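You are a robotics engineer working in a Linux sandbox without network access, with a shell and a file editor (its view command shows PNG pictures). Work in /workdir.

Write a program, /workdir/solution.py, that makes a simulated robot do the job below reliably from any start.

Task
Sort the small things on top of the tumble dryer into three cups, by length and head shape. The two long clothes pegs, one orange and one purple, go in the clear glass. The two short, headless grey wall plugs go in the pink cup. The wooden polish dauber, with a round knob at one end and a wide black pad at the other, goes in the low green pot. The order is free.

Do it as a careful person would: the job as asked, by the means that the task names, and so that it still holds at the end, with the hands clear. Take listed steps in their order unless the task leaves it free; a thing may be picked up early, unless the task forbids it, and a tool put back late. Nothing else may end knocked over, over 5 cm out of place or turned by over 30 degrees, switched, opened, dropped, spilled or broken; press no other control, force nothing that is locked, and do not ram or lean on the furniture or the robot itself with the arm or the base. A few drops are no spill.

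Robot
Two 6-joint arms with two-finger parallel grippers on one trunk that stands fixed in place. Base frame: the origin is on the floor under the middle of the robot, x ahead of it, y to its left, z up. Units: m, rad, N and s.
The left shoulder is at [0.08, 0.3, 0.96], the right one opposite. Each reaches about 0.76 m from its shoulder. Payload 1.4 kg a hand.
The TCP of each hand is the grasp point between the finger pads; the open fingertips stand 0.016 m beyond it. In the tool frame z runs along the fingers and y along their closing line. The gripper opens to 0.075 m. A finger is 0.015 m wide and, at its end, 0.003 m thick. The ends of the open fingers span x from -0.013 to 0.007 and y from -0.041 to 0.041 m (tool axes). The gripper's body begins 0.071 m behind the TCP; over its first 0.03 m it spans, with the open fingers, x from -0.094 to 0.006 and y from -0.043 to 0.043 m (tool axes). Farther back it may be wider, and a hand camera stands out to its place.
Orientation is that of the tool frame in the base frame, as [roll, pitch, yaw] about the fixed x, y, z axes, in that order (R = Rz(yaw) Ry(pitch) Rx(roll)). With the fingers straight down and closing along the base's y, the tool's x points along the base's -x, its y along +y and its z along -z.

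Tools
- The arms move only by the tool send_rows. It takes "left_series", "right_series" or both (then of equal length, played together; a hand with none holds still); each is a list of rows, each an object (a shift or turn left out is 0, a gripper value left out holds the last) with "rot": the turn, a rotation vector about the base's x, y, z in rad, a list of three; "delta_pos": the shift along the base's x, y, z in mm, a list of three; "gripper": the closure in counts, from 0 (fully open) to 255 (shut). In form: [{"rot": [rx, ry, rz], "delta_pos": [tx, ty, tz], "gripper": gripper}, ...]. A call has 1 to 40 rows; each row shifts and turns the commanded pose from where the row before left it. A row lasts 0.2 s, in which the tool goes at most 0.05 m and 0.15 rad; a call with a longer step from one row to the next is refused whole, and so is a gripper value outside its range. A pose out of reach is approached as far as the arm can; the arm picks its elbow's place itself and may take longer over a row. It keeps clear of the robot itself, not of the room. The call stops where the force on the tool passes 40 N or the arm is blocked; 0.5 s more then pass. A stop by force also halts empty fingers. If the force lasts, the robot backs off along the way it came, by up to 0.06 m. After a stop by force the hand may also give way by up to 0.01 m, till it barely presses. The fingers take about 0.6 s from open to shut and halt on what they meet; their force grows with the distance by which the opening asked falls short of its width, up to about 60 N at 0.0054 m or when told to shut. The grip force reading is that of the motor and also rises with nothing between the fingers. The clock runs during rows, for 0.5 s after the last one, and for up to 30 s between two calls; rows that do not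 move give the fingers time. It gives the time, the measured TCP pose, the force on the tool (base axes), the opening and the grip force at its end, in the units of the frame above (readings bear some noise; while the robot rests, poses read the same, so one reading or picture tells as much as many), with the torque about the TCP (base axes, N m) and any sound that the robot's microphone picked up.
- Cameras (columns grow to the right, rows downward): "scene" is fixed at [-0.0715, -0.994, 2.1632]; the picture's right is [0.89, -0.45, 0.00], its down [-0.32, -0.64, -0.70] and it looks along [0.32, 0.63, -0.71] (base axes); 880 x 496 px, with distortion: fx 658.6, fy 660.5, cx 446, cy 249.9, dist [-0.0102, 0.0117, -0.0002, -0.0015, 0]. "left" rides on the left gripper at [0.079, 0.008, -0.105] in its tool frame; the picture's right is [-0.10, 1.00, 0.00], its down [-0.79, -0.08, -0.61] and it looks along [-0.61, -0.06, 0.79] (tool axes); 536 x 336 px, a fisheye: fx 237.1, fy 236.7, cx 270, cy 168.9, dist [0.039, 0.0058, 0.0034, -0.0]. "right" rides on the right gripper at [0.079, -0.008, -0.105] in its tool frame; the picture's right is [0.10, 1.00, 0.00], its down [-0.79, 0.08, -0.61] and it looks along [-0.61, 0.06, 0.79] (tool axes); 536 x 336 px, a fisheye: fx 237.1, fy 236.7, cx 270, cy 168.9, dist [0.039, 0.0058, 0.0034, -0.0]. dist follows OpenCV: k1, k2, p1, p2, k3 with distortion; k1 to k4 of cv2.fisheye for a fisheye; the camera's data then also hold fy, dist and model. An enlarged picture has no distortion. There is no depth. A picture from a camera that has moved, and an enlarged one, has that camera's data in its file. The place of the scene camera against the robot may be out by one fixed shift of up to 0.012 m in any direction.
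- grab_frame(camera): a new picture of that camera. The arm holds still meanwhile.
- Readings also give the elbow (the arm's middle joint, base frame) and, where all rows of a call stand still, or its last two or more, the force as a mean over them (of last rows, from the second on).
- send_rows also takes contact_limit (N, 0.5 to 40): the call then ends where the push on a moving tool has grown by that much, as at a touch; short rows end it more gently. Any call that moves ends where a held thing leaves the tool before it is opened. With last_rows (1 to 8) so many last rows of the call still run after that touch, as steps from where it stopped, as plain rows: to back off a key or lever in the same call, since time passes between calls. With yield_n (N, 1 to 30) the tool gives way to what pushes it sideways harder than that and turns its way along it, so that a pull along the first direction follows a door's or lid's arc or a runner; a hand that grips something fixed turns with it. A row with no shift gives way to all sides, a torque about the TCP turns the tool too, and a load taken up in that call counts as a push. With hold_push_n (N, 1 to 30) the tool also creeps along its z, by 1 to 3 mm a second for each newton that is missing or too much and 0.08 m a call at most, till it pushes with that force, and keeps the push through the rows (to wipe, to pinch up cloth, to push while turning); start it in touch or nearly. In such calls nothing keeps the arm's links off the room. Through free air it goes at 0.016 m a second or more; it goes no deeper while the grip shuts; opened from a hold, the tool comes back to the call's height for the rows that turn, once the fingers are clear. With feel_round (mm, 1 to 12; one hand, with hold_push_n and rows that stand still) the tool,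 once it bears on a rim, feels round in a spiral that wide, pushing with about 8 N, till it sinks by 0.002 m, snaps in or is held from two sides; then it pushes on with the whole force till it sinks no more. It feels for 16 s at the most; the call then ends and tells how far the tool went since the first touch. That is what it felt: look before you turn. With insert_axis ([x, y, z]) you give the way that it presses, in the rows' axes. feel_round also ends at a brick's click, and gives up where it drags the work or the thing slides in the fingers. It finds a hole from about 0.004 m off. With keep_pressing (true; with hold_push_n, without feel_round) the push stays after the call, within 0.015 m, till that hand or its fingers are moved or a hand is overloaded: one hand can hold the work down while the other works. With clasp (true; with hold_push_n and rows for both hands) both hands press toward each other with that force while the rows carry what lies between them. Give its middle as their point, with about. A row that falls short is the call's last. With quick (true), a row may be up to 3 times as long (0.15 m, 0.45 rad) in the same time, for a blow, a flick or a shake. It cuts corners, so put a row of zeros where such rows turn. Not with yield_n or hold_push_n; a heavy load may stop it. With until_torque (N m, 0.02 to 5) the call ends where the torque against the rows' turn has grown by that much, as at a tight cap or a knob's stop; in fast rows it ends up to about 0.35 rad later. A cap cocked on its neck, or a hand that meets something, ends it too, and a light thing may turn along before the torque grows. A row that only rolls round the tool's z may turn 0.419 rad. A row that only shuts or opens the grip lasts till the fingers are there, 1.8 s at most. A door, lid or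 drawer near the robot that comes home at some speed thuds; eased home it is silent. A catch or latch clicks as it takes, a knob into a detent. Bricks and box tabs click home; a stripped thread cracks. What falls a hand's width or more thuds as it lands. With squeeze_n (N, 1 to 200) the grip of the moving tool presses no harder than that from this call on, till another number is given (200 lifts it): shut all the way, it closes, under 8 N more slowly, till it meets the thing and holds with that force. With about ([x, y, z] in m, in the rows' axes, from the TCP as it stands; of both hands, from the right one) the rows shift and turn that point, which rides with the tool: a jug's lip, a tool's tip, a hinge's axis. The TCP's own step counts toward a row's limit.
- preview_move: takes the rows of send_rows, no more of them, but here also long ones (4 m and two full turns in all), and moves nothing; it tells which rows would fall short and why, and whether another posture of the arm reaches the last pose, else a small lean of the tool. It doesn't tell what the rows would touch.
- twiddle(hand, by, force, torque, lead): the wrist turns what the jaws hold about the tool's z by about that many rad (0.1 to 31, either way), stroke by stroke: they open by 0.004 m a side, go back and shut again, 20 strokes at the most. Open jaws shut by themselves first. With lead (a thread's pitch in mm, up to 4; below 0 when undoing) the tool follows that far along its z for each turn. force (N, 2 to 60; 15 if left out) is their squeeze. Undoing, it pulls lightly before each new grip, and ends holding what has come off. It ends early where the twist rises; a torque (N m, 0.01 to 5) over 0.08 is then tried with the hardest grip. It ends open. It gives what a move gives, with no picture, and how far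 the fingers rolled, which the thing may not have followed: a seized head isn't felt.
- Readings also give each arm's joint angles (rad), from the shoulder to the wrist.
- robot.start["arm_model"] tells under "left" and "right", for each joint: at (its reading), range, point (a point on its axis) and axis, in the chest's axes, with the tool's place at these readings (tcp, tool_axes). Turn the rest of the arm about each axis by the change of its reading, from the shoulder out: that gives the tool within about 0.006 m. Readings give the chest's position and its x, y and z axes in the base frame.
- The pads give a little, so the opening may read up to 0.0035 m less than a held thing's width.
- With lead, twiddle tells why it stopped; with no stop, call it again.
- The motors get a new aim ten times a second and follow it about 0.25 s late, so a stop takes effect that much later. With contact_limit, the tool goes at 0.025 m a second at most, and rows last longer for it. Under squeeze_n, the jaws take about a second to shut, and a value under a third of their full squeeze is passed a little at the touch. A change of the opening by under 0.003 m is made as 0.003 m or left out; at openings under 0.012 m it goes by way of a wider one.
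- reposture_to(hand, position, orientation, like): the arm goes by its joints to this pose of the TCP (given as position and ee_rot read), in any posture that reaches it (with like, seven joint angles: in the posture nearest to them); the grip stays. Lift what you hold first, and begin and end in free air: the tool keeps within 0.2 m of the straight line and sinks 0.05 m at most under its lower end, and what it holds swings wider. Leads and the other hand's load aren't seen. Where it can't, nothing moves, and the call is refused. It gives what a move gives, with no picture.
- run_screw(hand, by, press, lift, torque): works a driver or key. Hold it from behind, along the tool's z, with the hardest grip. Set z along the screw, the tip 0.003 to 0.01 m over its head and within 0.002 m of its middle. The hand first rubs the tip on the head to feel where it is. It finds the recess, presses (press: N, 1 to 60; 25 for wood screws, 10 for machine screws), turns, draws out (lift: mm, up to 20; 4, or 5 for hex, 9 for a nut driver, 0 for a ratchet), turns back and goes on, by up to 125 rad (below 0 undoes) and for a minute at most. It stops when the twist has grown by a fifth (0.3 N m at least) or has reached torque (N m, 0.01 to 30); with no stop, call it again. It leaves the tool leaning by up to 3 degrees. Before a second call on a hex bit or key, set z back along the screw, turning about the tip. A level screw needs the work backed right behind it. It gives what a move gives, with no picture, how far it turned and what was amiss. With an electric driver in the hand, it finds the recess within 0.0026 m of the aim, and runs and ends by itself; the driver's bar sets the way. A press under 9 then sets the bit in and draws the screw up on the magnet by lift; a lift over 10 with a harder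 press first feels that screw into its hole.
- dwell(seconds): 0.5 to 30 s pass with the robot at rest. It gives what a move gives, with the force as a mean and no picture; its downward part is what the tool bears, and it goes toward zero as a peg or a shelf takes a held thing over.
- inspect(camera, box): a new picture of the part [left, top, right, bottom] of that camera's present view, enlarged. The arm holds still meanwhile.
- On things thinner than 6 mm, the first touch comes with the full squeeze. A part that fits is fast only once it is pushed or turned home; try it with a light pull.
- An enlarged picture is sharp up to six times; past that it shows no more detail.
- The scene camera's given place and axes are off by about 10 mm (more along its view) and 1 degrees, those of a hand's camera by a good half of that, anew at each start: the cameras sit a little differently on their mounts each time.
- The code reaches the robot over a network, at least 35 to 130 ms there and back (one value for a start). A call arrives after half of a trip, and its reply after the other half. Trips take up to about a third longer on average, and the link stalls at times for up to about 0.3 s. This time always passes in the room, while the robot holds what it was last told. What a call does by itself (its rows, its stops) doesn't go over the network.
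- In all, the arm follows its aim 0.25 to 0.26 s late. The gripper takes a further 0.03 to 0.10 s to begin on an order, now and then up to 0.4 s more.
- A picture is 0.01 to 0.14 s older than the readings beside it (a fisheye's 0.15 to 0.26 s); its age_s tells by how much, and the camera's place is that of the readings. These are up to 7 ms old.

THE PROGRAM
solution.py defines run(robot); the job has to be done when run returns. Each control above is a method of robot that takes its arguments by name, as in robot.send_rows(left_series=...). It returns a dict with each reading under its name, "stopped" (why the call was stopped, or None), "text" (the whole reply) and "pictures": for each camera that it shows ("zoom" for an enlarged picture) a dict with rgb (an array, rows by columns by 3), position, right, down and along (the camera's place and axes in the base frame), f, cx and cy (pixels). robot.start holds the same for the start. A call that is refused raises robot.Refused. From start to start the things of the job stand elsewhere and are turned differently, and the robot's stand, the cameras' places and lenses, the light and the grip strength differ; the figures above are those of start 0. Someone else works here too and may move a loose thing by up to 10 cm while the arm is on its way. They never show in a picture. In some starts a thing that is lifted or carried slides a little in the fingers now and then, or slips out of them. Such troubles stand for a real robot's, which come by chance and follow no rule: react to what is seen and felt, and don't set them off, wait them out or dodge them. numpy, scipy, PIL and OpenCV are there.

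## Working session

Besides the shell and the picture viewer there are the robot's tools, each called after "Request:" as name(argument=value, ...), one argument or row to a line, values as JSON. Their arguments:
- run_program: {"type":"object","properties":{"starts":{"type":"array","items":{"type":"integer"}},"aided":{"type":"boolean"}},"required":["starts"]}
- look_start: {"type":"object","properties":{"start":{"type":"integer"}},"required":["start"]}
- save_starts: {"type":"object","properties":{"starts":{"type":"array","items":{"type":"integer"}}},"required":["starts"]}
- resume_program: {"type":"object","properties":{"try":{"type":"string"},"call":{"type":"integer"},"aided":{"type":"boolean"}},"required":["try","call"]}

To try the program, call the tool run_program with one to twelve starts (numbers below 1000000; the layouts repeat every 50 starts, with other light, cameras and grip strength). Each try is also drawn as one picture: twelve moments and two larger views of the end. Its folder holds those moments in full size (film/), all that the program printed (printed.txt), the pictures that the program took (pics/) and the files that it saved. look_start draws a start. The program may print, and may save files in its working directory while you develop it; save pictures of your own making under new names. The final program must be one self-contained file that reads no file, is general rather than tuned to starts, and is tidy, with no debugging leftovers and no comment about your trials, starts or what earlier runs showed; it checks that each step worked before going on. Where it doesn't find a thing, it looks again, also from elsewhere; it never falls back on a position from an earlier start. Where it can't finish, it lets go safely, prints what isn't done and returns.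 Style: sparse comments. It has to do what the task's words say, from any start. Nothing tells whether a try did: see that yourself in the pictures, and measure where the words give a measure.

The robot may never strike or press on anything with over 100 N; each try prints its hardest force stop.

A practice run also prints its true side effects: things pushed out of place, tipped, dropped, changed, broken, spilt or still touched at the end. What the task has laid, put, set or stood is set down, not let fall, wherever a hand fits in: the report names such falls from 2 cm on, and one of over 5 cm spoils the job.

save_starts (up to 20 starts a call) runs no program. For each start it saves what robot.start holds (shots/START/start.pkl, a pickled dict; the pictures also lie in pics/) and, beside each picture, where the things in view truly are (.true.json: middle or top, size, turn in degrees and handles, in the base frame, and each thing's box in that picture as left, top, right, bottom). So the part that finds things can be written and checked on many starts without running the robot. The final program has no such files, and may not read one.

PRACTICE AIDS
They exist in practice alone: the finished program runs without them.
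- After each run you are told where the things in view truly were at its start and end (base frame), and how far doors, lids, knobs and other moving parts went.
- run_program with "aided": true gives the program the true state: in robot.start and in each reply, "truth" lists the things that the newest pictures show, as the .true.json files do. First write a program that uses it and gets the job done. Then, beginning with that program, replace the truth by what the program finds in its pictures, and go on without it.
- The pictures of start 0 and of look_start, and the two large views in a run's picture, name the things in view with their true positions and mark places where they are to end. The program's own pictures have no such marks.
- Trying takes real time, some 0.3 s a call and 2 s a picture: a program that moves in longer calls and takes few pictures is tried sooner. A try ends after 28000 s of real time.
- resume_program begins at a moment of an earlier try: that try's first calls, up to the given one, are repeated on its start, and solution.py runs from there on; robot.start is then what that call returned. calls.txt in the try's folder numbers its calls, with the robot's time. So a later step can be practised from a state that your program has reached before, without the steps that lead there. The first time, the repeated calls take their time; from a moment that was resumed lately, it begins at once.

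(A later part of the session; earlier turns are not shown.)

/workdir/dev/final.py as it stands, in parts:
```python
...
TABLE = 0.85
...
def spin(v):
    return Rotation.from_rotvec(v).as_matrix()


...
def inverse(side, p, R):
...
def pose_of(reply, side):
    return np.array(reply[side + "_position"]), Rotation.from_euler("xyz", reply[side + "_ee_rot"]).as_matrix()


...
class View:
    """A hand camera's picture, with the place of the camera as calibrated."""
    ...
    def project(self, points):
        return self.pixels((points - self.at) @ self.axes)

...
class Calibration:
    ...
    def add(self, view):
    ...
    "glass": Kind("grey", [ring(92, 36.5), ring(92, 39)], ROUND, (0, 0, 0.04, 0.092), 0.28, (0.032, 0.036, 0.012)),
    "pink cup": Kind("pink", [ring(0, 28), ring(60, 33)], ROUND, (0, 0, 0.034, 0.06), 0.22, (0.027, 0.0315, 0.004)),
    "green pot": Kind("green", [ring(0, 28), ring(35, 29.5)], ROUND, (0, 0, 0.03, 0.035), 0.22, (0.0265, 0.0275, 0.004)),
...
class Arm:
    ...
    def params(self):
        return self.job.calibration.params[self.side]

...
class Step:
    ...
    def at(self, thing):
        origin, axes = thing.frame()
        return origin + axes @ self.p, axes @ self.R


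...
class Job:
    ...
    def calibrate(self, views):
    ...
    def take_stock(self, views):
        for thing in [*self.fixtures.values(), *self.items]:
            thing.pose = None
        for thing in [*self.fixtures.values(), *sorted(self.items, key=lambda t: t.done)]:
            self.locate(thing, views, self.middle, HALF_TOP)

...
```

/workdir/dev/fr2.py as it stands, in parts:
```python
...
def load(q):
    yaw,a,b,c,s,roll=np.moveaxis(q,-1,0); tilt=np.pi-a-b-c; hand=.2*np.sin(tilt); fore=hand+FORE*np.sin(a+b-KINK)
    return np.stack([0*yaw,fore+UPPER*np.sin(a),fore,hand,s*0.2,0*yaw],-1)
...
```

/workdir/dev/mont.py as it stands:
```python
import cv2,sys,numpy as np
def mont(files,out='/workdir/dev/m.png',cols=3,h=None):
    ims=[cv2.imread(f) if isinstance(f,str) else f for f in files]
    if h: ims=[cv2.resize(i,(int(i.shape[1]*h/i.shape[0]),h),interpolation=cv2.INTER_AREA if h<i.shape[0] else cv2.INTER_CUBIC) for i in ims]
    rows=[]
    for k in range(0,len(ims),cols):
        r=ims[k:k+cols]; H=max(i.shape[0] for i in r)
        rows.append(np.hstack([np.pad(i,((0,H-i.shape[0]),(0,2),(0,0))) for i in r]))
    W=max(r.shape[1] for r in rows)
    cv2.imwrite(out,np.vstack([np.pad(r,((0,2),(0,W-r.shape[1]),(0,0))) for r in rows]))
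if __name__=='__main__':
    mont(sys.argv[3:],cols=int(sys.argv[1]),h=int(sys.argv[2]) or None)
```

View /workdir/dev/m.png

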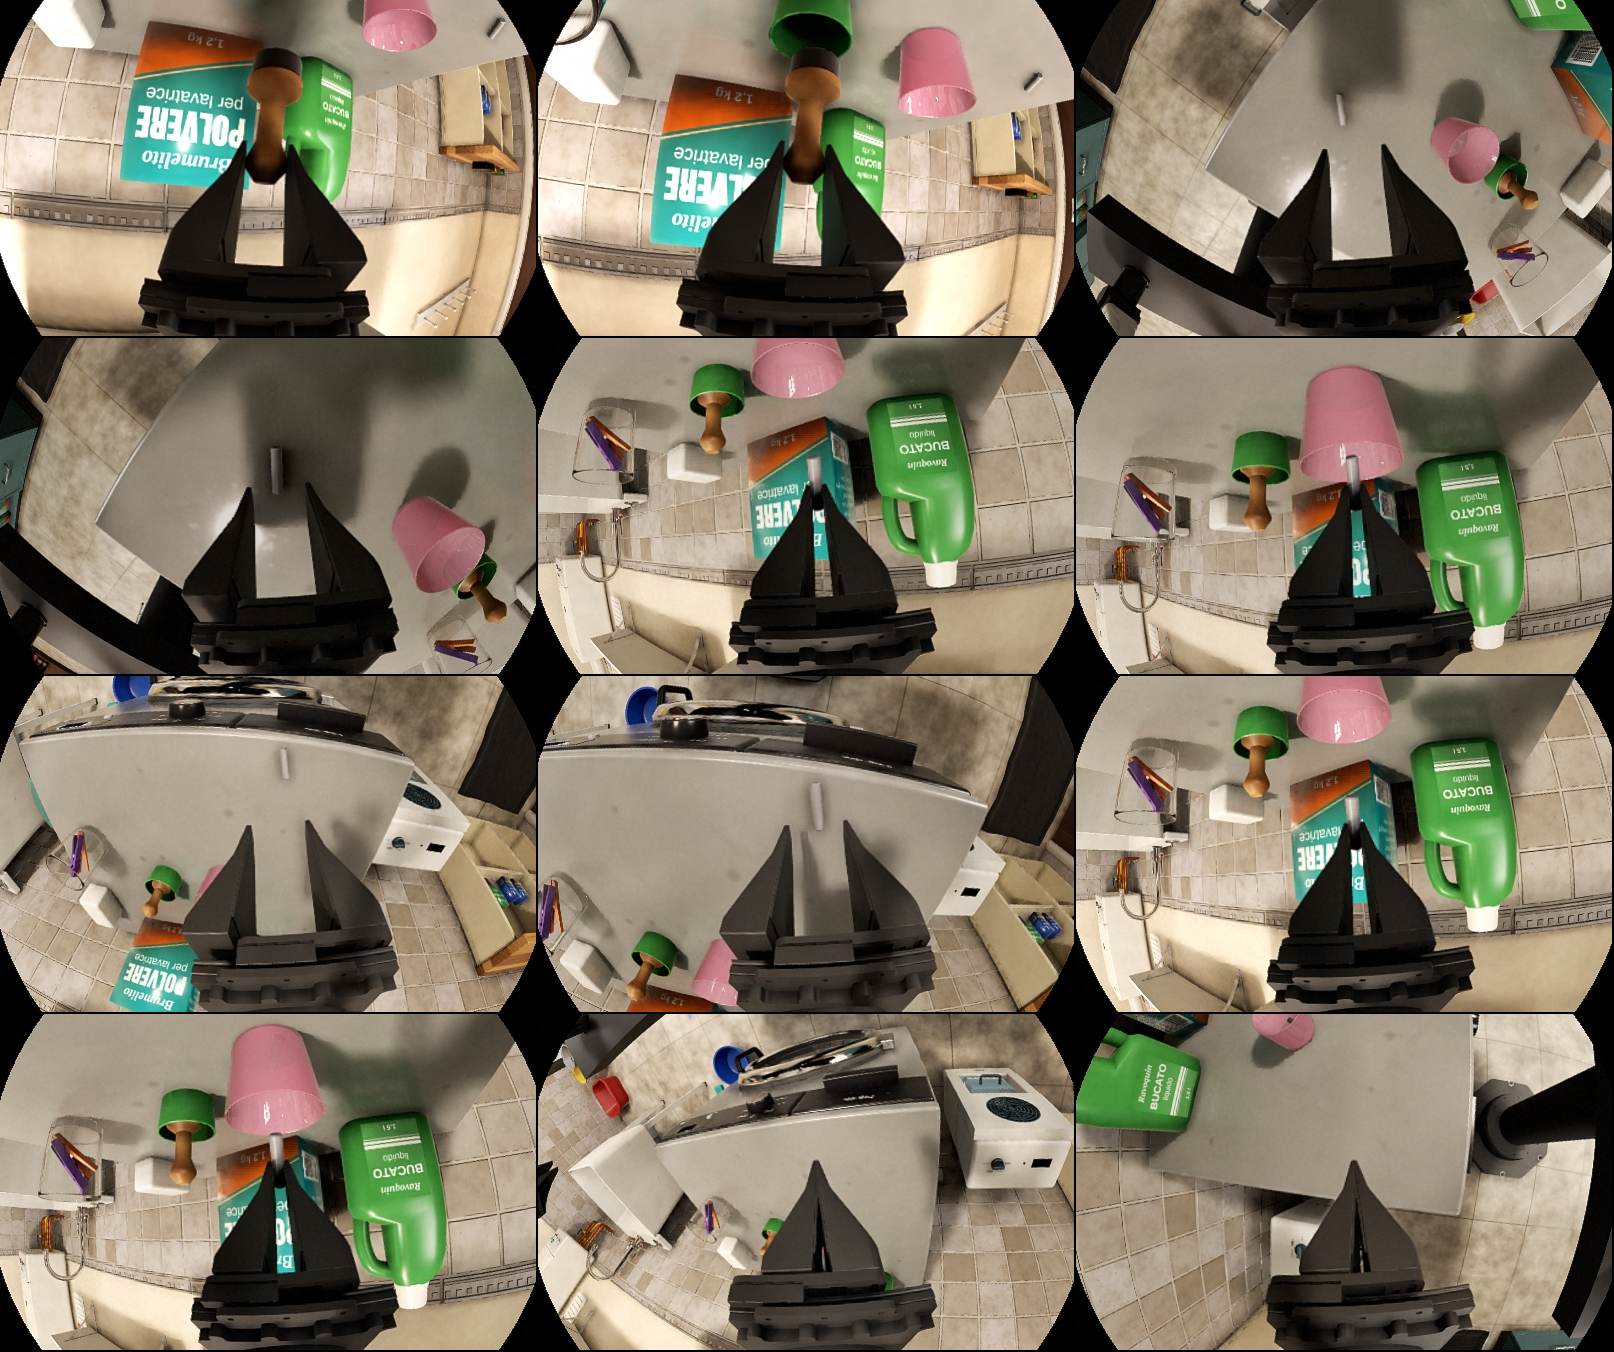

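```bash
cd /workdir/dev; cat > fr3.py <<'E'
import pickle,sys,numpy as np,glob
from final import *
np.set_printoptions(precision=2,suppress=True,linewidth=220)
def rows(run,side):
    st,calls=pickle.load(open(f'/workdir/runs/{run}/calls.pkl','rb'))
    p,R=pose_of(st,side); out=[]; hist=[inverse(side,p,R)]
    for i,(n,k,o) in enumerate(calls):
        if n=='send_rows' and side+'_series' in k:
            if o['stopped']: break
            m=len(hist)
            for r in k[side+'_series']:
                p=p+np.array(r.get('delta_pos',[0,0,0]))/1000; R=spin(r.get('rot',[0,0,0]))@R; hist.append(inverse(side,p,R))
            H=np.array(hist); s=np.zeros(6)
            for d in np.diff(H,axis=0): s=np.clip(s+d/np.radians([.3,.9,.7,.6,.3,.3]),-1,1)
            j=np.array(o[side+'_joint angles']); qj=np.array([j[0]*(-1 if side=='left' else 1),j[1],j[3],j[4]])
            q=inverse(side,*pose_of(o,side)); moved=np.abs(H[-1]-H[m-1]).max()>1e-6
            out.append((i+1,s,np.degrees(H[-1]-q),np.degrees(q),np.degrees(q[:4]-qj),moved,pose_of(o,side)[0][2],np.degrees(H[-2]-H[-3]) if len(H)>2 else 0))
    return out
if __name__=='__main__':
  for r in rows(sys.argv[1],sys.argv[2]):
    if r[5] and (np.abs(r[1][1:4])==1).all() and r[6]>.875: print('%3d'%r[0],r[1][1:4].astype(int),'lag',r[2][1:4],'q',r[3][1:4].round(),'inv-read',r[4][1:],'v',r[7][1:4].round(1))
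E
python fr3.py 007_start3 right | sort -k2,4 | cut -c1-150; python fr3.py 007_start3 left | sort -k2,4| cut -c1-150
```

```text
 55 [ 1  1 -1] lag [ 0.6   0.36 -0.24] q [ 16. 114.  37.] inv-read [ 0.   -0.18  0.18] v [ 1.5  2.1 -3.6]
 57 [ 1  1 -1] lag [ 0.66  0.24 -0.21] q [ 18. 116.  33.] inv-read [-0.11  0.02 -0.01] v [ 1.1  0.7 -1.5]
 58 [ 1  1 -1] lag [ 0.92  0.34 -0.41] q [ 20. 117.  30.] inv-read [-0.06 -0.13  0.07] v [ 0.7  0.5 -1.2]
 76 [ 1  1 -1] lag [0.68 0.21 0.02] q [33. 84. 54.] inv-read [-0.   -0.02  0.08] v [ 0.9  2.6 -3.5]
 78 [ 1  1 -1] lag [ 0.53  0.55 -0.4 ] q [35. 86. 52.] inv-read [ 0.02 -0.06  0.1 ] v [ 0.7  1.  -1.2]
 91 [ 1  1 -1] lag [ 0.52  0.85 -0.07] q [32. 79. 26.] inv-read [-0.07  0.2  -0.  ] v [ 0.1  0.6 -0.7]
 16 [ 1 -1  1] lag [ 0.43 -0.18 -0.12] q [11. 81. 77.] inv-read [-0.07  0.03  0.09] v [ 1.3 -1.   0.8]
 19 [ 1 -1 -1] lag [ 0.97 -1.19  0.08] q [30. 70. 44.] inv-read [-0.12  0.09  0.02] v [ 3.5 -2.1 -5.9]
 23 [ 1 -1  1] lag [ 0.92 -0.62  0.67] q [34. 64. 69.] inv-read [-0.02 -0.09 -0.07] v [ 0.9 -0.7  0.4]
 27 [ 1 -1 -1] lag [ 0.5  -0.03 -0.37] q [32. 66. 44.] inv-read [-0.23  0.37 -0.23] v [ 0.3 -0.4 -0.3]
 38 [ 1 -1  1] lag [ 1.   -1.13  0.29] q [35. 47. 61.] inv-read [-0.29  0.45 -0.16] v [ 1.9 -7.4  5.4]
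 39 [ 1 -1 -1] lag [ 0.22 -0.22 -0.24] q [52. 27. 46.] inv-read [-0.49  0.8  -0.4 ] v [ 2.  -2.5 -1.9]
 50 [ 1 -1  1] lag [ 0.4  -0.04  0.37] q [49. 45. 38.] inv-read [-0.14  0.31 -0.14] v [ 0.7 -3.5  3.1]
 51 [ 1 -1  1] lag [ 0.85 -0.54  0.82] q [50. 39. 42.] inv-read [-0.3   0.69 -0.32] v [ 1.5 -6.5  5. ]
 62 [ 1 -1  1] lag [ 0.01  0.77 -0.19] q [46. 29. 69.] inv-read [-0.12  0.33 -0.13] v [ 1.5 -2.9  0.4]
 72 [ 1 -1  1] lag [ 0.05  0.44 -0.01] q [42. 42. 61.] inv-read [-0.32  0.56 -0.28] v [ 1.5 -5.4  4. ]
 83 [ 1 -1 -1] lag [ 0.36  0.38 -0.65] q [34. 53. 51.] inv-read [-0.16  0.39 -0.17] v [ 0.8 -0.6 -1.3]
 94 [ 1 -1  1] lag [ 0.48 -0.56  0.4 ] q [34. 58. 47.] inv-read [-0.07  0.29 -0.13] v [ 0.7 -3.7  3.1]
154 [ 1 -1  1] lag [ 0.24 -0.18  0.28] q [11. 80. 77.] inv-read [-0.14  0.13  0.  ] v [ 1.4 -1.1  0.8]
157 [ 1 -1 -1] lag [ 0.69 -0.71 -0.08] q [30. 70. 44.] inv-read [-0.05  0.14 -0.04] v [ 3.4 -1.9 -5.9]
161 [ 1 -1  1] lag [ 0.58 -0.34  0.3 ] q [34. 64. 69.] inv-read [-0.02  0.01  0.09] v [ 0.9 -0.7  0.4]
 21 [-1  1  1] lag [-0.76  0.42  0.09] q [22. 84. 56.] inv-read [-0.17  0.21 -0.13] v [-0.8  1.4  1.2]
 52 [-1  1  1] lag [-0.86  0.65  0.25] q [11. 98. 59.] inv-read [ 0.01 -0.15  0.12] v [-2.3  3.4  0.9]
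 73 [-1  1  1] lag [-1.02  0.71 -0.2 ] q [31. 68. 74.] inv-read [ 0.06 -0.09  0.1 ] v [-0.7  1.7  0.8]
 95 [-1  1  1] lag [-0.85  0.67  0.16] q [-3. 91. 69.] inv-read [-0.11  0.13  0.01] v [-3.4  3.1  2. ]
159 [-1  1  1] lag [-1.11  0.69  0.16] q [22. 84. 56.] inv-read [-0.05 -0.1   0.05] v [-0.8  1.4  1.2]
165 [-1  1  1] lag [-0.8   0.49  0.25] q [-3. 91. 70.] inv-read [-0.03  0.04  0.03] v [-1.2  0.7  0.9]
  2 [-1  1 -1] lag [-0.74  0.94 -0.73] q [-3. 91. 69.] inv-read [-0.1   0.1  -0.03] v [-4.2  2.9 -2.1]
 25 [-1  1 -1] lag [-0.79  0.17 -0.05] q [25. 76. 49.] inv-read [ 0.04 -0.06 -0.02] v [-1.3  1.7 -2.7]
 33 [-1  1 -1] lag [-0.88  0.66 -0.78] q [32. 77. 34.] inv-read [-0.06  0.15 -0.05] v [-0.2  0.7 -0.7]
 41 [-1  1 -1] lag [-1.33  0.74 -0.56] q [53. 38. 42.] inv-read [-0.49  0.8  -0.58] v [-3.5  9.4 -6.6]
 43 [-1  1 -1] lag [-1.33  0.67 -0.81] q [49. 45. 38.] inv-read [-0.12  0.16 -0.  ] v [-4.3  7.9 -4.2]
 46 [-1  1 -1] lag [-1.21  0.9  -1.06] q [48. 54. 29.] inv-read [-0.09  0.13  0.  ] v [-0.   2.1 -2.1]
 47 [-1  1 -1] lag [-1.2   1.31 -1.18] q [48. 57. 26.] inv-read [-0.14  0.33 -0.21] v [-0.   1.  -0.9]
 64 [-1  1 -1] lag [-1.9   3.27 -1.8 ] q [43. 40. 62.] inv-read [-0.26  0.42 -0.26] v [-2.3  6.9 -4.6]
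 66 [-1  1 -1] lag [-1.32  1.02 -0.95] q [41. 45. 60.] inv-read [-0.32  0.51 -0.24] v [-1.7  3.1 -1.4]
 69 [-1  1 -1] lag [-1.47  1.43 -1.18] q [38. 67. 41.] inv-read [-0.17  0.3  -0.07] v [-0.   2.3 -2.3]
 70 [-1  1 -1] lag [-1.16  1.01 -0.87] q [37. 70. 38.] inv-read [-0.23  0.33 -0.14] v [-0.2  1.1 -1.4]
 85 [-1  1 -1] lag [-1.18  0.74 -1.07] q [34. 59. 47.] inv-read [-0.21  0.33 -0.16] v [-1.2  4.6 -3.6]
163 [-1  1 -1] lag [-0.89 -0.05  0.23] q [25. 76. 49.] inv-read [ 0.03 -0.08  0.08] v [-1.3  1.7 -2.8]
 37 [-1 -1  1] lag [-0.93 -0.72  0.15] q [32. 75. 36.] inv-read [-0.07  0.12 -0.01] v [-0.1 -1.3  1.4]
 60 [-1 -1  1] lag [-0.74 -0.61  0.67] q [ 16. 114.  37.] inv-read [-0.06  0.01 -0.06] v [-0.7 -0.9  1.7]
 61 [-1 -1  1] lag [-0.51 -1.02  0.82] q [10. 98. 58.] inv-read [-0.06  0.02 -0.06] v [-0.6 -3.7  4.3]
 81 [-1 -1  1] lag [-1.   -0.48  0.39] q [34. 84. 55.] inv-read [ 0.01 -0.   -0.1 ] v [-0.4 -1.1  1.5]
109 [ 1  1 -1] lag [-0.86 -0.1  -0.22] q [59. 32. 45.] inv-read [-0.22  0.41 -0.08] v [ 0.2  2.8 -2.1]
112 [ 1  1 -1] lag [ 0.97 -0.87  0.08] q [57. 34. 44.] inv-read [-0.22  0.47 -0.15] v [ 0.6  0.4 -0.2]
123 [ 1  1 -1] lag [ 0.62  0.54 -0.67] q [47. 59. 77.] inv-read [-0.11  0.1  -0.1 ] v [ 0.   3.8 -3.8]
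125 [ 1  1 -1] lag [ 0.81  0.39 -0.56] q [48. 61. 74.] inv-read [-0.23  0.26 -0.16] v [ 0.3  1.2 -1.2]
  7 [ 1 -1 -1] lag [ 0.36 -0.24 -0.38] q [31. 69. 45.] inv-read [-0.12  0.14 -0.02] v [ 3.5 -2.1 -5.9]
 11 [ 1 -1  1] lag [ 0.48  0.12 -0.28] q [34. 63. 70.] inv-read [-0.05 -0.16  0.12] v [ 0.9 -0.7  0.4]
 96 [ 1 -1  1] lag [ 1.05 -1.26  0.74] q [46. 40. 81.] inv-read [-0.04  0.02  0.04] v [ 2.2 -2.4  0.6]
107 [ 1 -1 -1] lag [-0.13  1.03 -0.65] q [54. 28. 47.] inv-read [-0.07  0.2  -0.01] v [ 0.4 -0.5 -1.8]
113 [ 1 -1  1] lag [ 1.31 -1.27  0.87] q [57. 32. 45.] inv-read [-0.3   0.51 -0.14] v [ 0.3 -1.7  1. ]
118 [ 1 -1  1] lag [0.53 0.07 0.21] q [57. 32. 45.] inv-read [-0.19  0.28 -0.16] v [ 1.5 -5.5  4.1]
130 [ 1 -1 -1] lag [ 1.43 -2.63  0.47] q [52. 33. 44.] inv-read [-0.39  0.63 -0.27] v [ 4.  -3.  -4.6]
136 [ 1 -1  1] lag [ 0.93 -1.42  1.1 ] q [54. 36. 44.] inv-read [-0.3   0.76 -0.42] v [ 0.4 -2.6  2.7]
140 [ 1 -1  1] lag [ 0.67 -0.64  0.26] q [55. 36. 44.] inv-read [-0.36  0.63 -0.34] v [ 1.2 -5.   3.7]
141 [ 1 -1  1] lag [ 1.17 -0.8   0.21] q [56. 27. 50.] inv-read [-0.4   0.92 -0.48] v [ 0.2 -2.9  1.8]
145 [ 1 -1 -1] lag [ 0.07  1.55 -1.8 ] q [31. 67. 45.] inv-read [-0.07  0.09 -0.01] v [ 3.4 -2.  -6.1]
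149 [ 1 -1  1] lag [ 0.7   0.   -0.21] q [34. 63. 70.] inv-read [-0.04 -0.03 -0.07] v [ 0.9 -0.8  0.5]
  9 [-1  1  1] lag [-0.85  0.69  0.01] q [22. 85. 56.] inv-read [ 0.11 -0.26  0.3 ] v [-0.9  1.6  1.1]
 15 [-1  1  1] lag [-0.66  0.97 -0.31] q [-3. 91. 69.] inv-read [-0.14 -0.    0.  ] v [-1.2  0.7  0.9]
120 [-1  1  1] lag [-0.63  1.27 -0.33] q [33. 57. 81.] inv-read [-0.09  0.06  0.06] v [-0.7  2.8  3.7]
142 [-1  1  1] lag [-0.52  1.09 -0.22] q [11. 80. 78.] inv-read [-0.1   0.1  -0.03] v [-4.6  5.4  2.8]
147 [-1  1  1] lag [-0.84  0.7   0.  ] q [22. 87. 55.] inv-read [-0.01 -0.03  0.09] v [-0.9  1.7  1. ]
153 [-1  1  1] lag [-0.35  0.58 -0.02] q [-3. 91. 69.] inv-read [ 0.   -0.08  0.11] v [-1.2  0.7  0.9]
  4 [-1  1 -1] lag [-0.98  0.87 -0.72] q [12. 80. 78.] inv-read [-0.17  0.08  0.02] v [-2.8  1.8 -1.1]
 13 [-1  1 -1] lag [-0.51  0.4  -0.53] q [25. 76. 49.] inv-read [-0.05  0.06  0.02] v [-1.3  1.7 -2.8]
 99 [-1  1 -1] lag [-0.68  0.45 -0.77] q [53. 47. 73.] inv-read [ 0.1  -0.17  0.21] v [-0.5  4.6 -4.2]
101 [-1  1 -1] lag [-1.04  0.56 -0.79] q [52. 55. 67.] inv-read [-0.03  0.    0.03] v [-0.9  3.6 -2.7]
102 [-1  1 -1] lag [-0.92  0.09 -0.43] q [51. 55. 67.] inv-read [ 0.06 -0.23  0.22] v [-0.4  0.1 -0. ]
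114 [-1  1 -1] lag [-0.83  0.31 -0.38] q [56. 45. 34.] inv-read [-0.18  0.36 -0.24] v [-0.1  2.1 -1.8]
115 [-1  1 -1] lag [-1.08  0.91 -1.39] q [55. 48. 32.] inv-read [-0.22  0.26 -0.1 ] v [-1.1  3.6 -3.3]
116 [-1  1 -1] lag [-0.97  0.53 -0.89] q [55. 49. 30.] inv-read [-0.18  0.39 -0.16] v [-0.2  0.6 -1. ]
119 [-1  1 -1] lag [-2.32  2.87 -1.62] q [57. 27. 47.] inv-read [-0.49  0.97 -0.49] v [-2.7  3.2 -2.4]
132 [-1  1 -1] lag [-2.24  2.37 -1.8 ] q [58. 30. 47.] inv-read [-0.14  0.17 -0.09] v [-2.5  4.7 -3.2]
134 [-1  1 -1] lag [-1.48  2.1  -1.89] q [54. 36. 44.] inv-read [-0.28  0.64 -0.39] v [-3.5  5.5 -2.7]
138 [-1  1 -1] lag [-0.98  0.59 -0.82] q [52. 52. 31.] inv-read [-0.22  0.29 -0.15] v [-0.4  1.8 -1.6]
151 [-1  1 -1] lag [-0.41  0.05 -0.26] q [25. 76. 49.] inv-read [ 0.07 -0.01  0.1 ] v [-1.3  1.7 -2.8]
129 [-1 -1  1] lag [-0.86  0.31 -0.32] q [37. 54. 81.] inv-read [-0.1   0.2  -0.09] v [-2.3 -0.9  0.7]
```

```bash
cd /workdir/dev; cat > replay.py <<'E'
import pickle,numpy as np,sys
import final as F
from final import *
np.set_printoptions(precision=1,suppress=True,linewidth=220)
def load(run):
    st,calls=pickle.load(open(f'/workdir/runs/{run}/calls.pkl','rb')); shots=[]; last=st
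    for i,(n,k,o) in enumerate(calls):
        if n=='grab_frame': shots.append((i+1,k['camera'],o['pictures'][k['camera']],last,o.get('truth')))
        else: last=o
    return st,calls,shots
class R0: pass
def job_from(run):
    st,calls,shots=load(run); r=R0(); r.start=st; j=Job(r); views=[]
    for i,side,pic,rep,tr in shots[:10]:
        v=View(pic,side,rep,j.calibration.params[side]); j.calibration.add(v); views.append(v)
    j.calibrate(views); j.take_stock(views)
    return j,shots,views
def view_of(j,shot,load=None): return View(shot[2],shot[1],shot[3],j.calibration.params[shot[1]],load)
E
python - <<'E'
from replay import *
from mont import mont
ims=[]
for run in ('007_start0','007_start3'):
    j,shots,_=job_from(run)
    for s in shots[-10:]:
        v=view_of(j,s); c=j.fixtures['pink cup'].pose; uv=v.project(np.r_[c[:2],TABLE+.03])
        ob=np.degrees(np.arctan2(np.linalg.norm(v.at[:2]-c[:2]),v.at[2]-TABLE))
        if 30<uv[0]<506 and 20<uv[1]<316 and ob<50:
            im=cv2.getRectSubPix(v.rgb,(110,110),tuple(uv))[...,::-1]; im=cv2.resize(im,None,fx=3,fy=3,interpolation=cv2.INTER_CUBIC); cv2.putText(im,'%.0f'%ob,(5,20),0,.7,(255,255,0),2); ims.append(im)
mont(ims,cols=4)
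E
```

```text
(no output)
```

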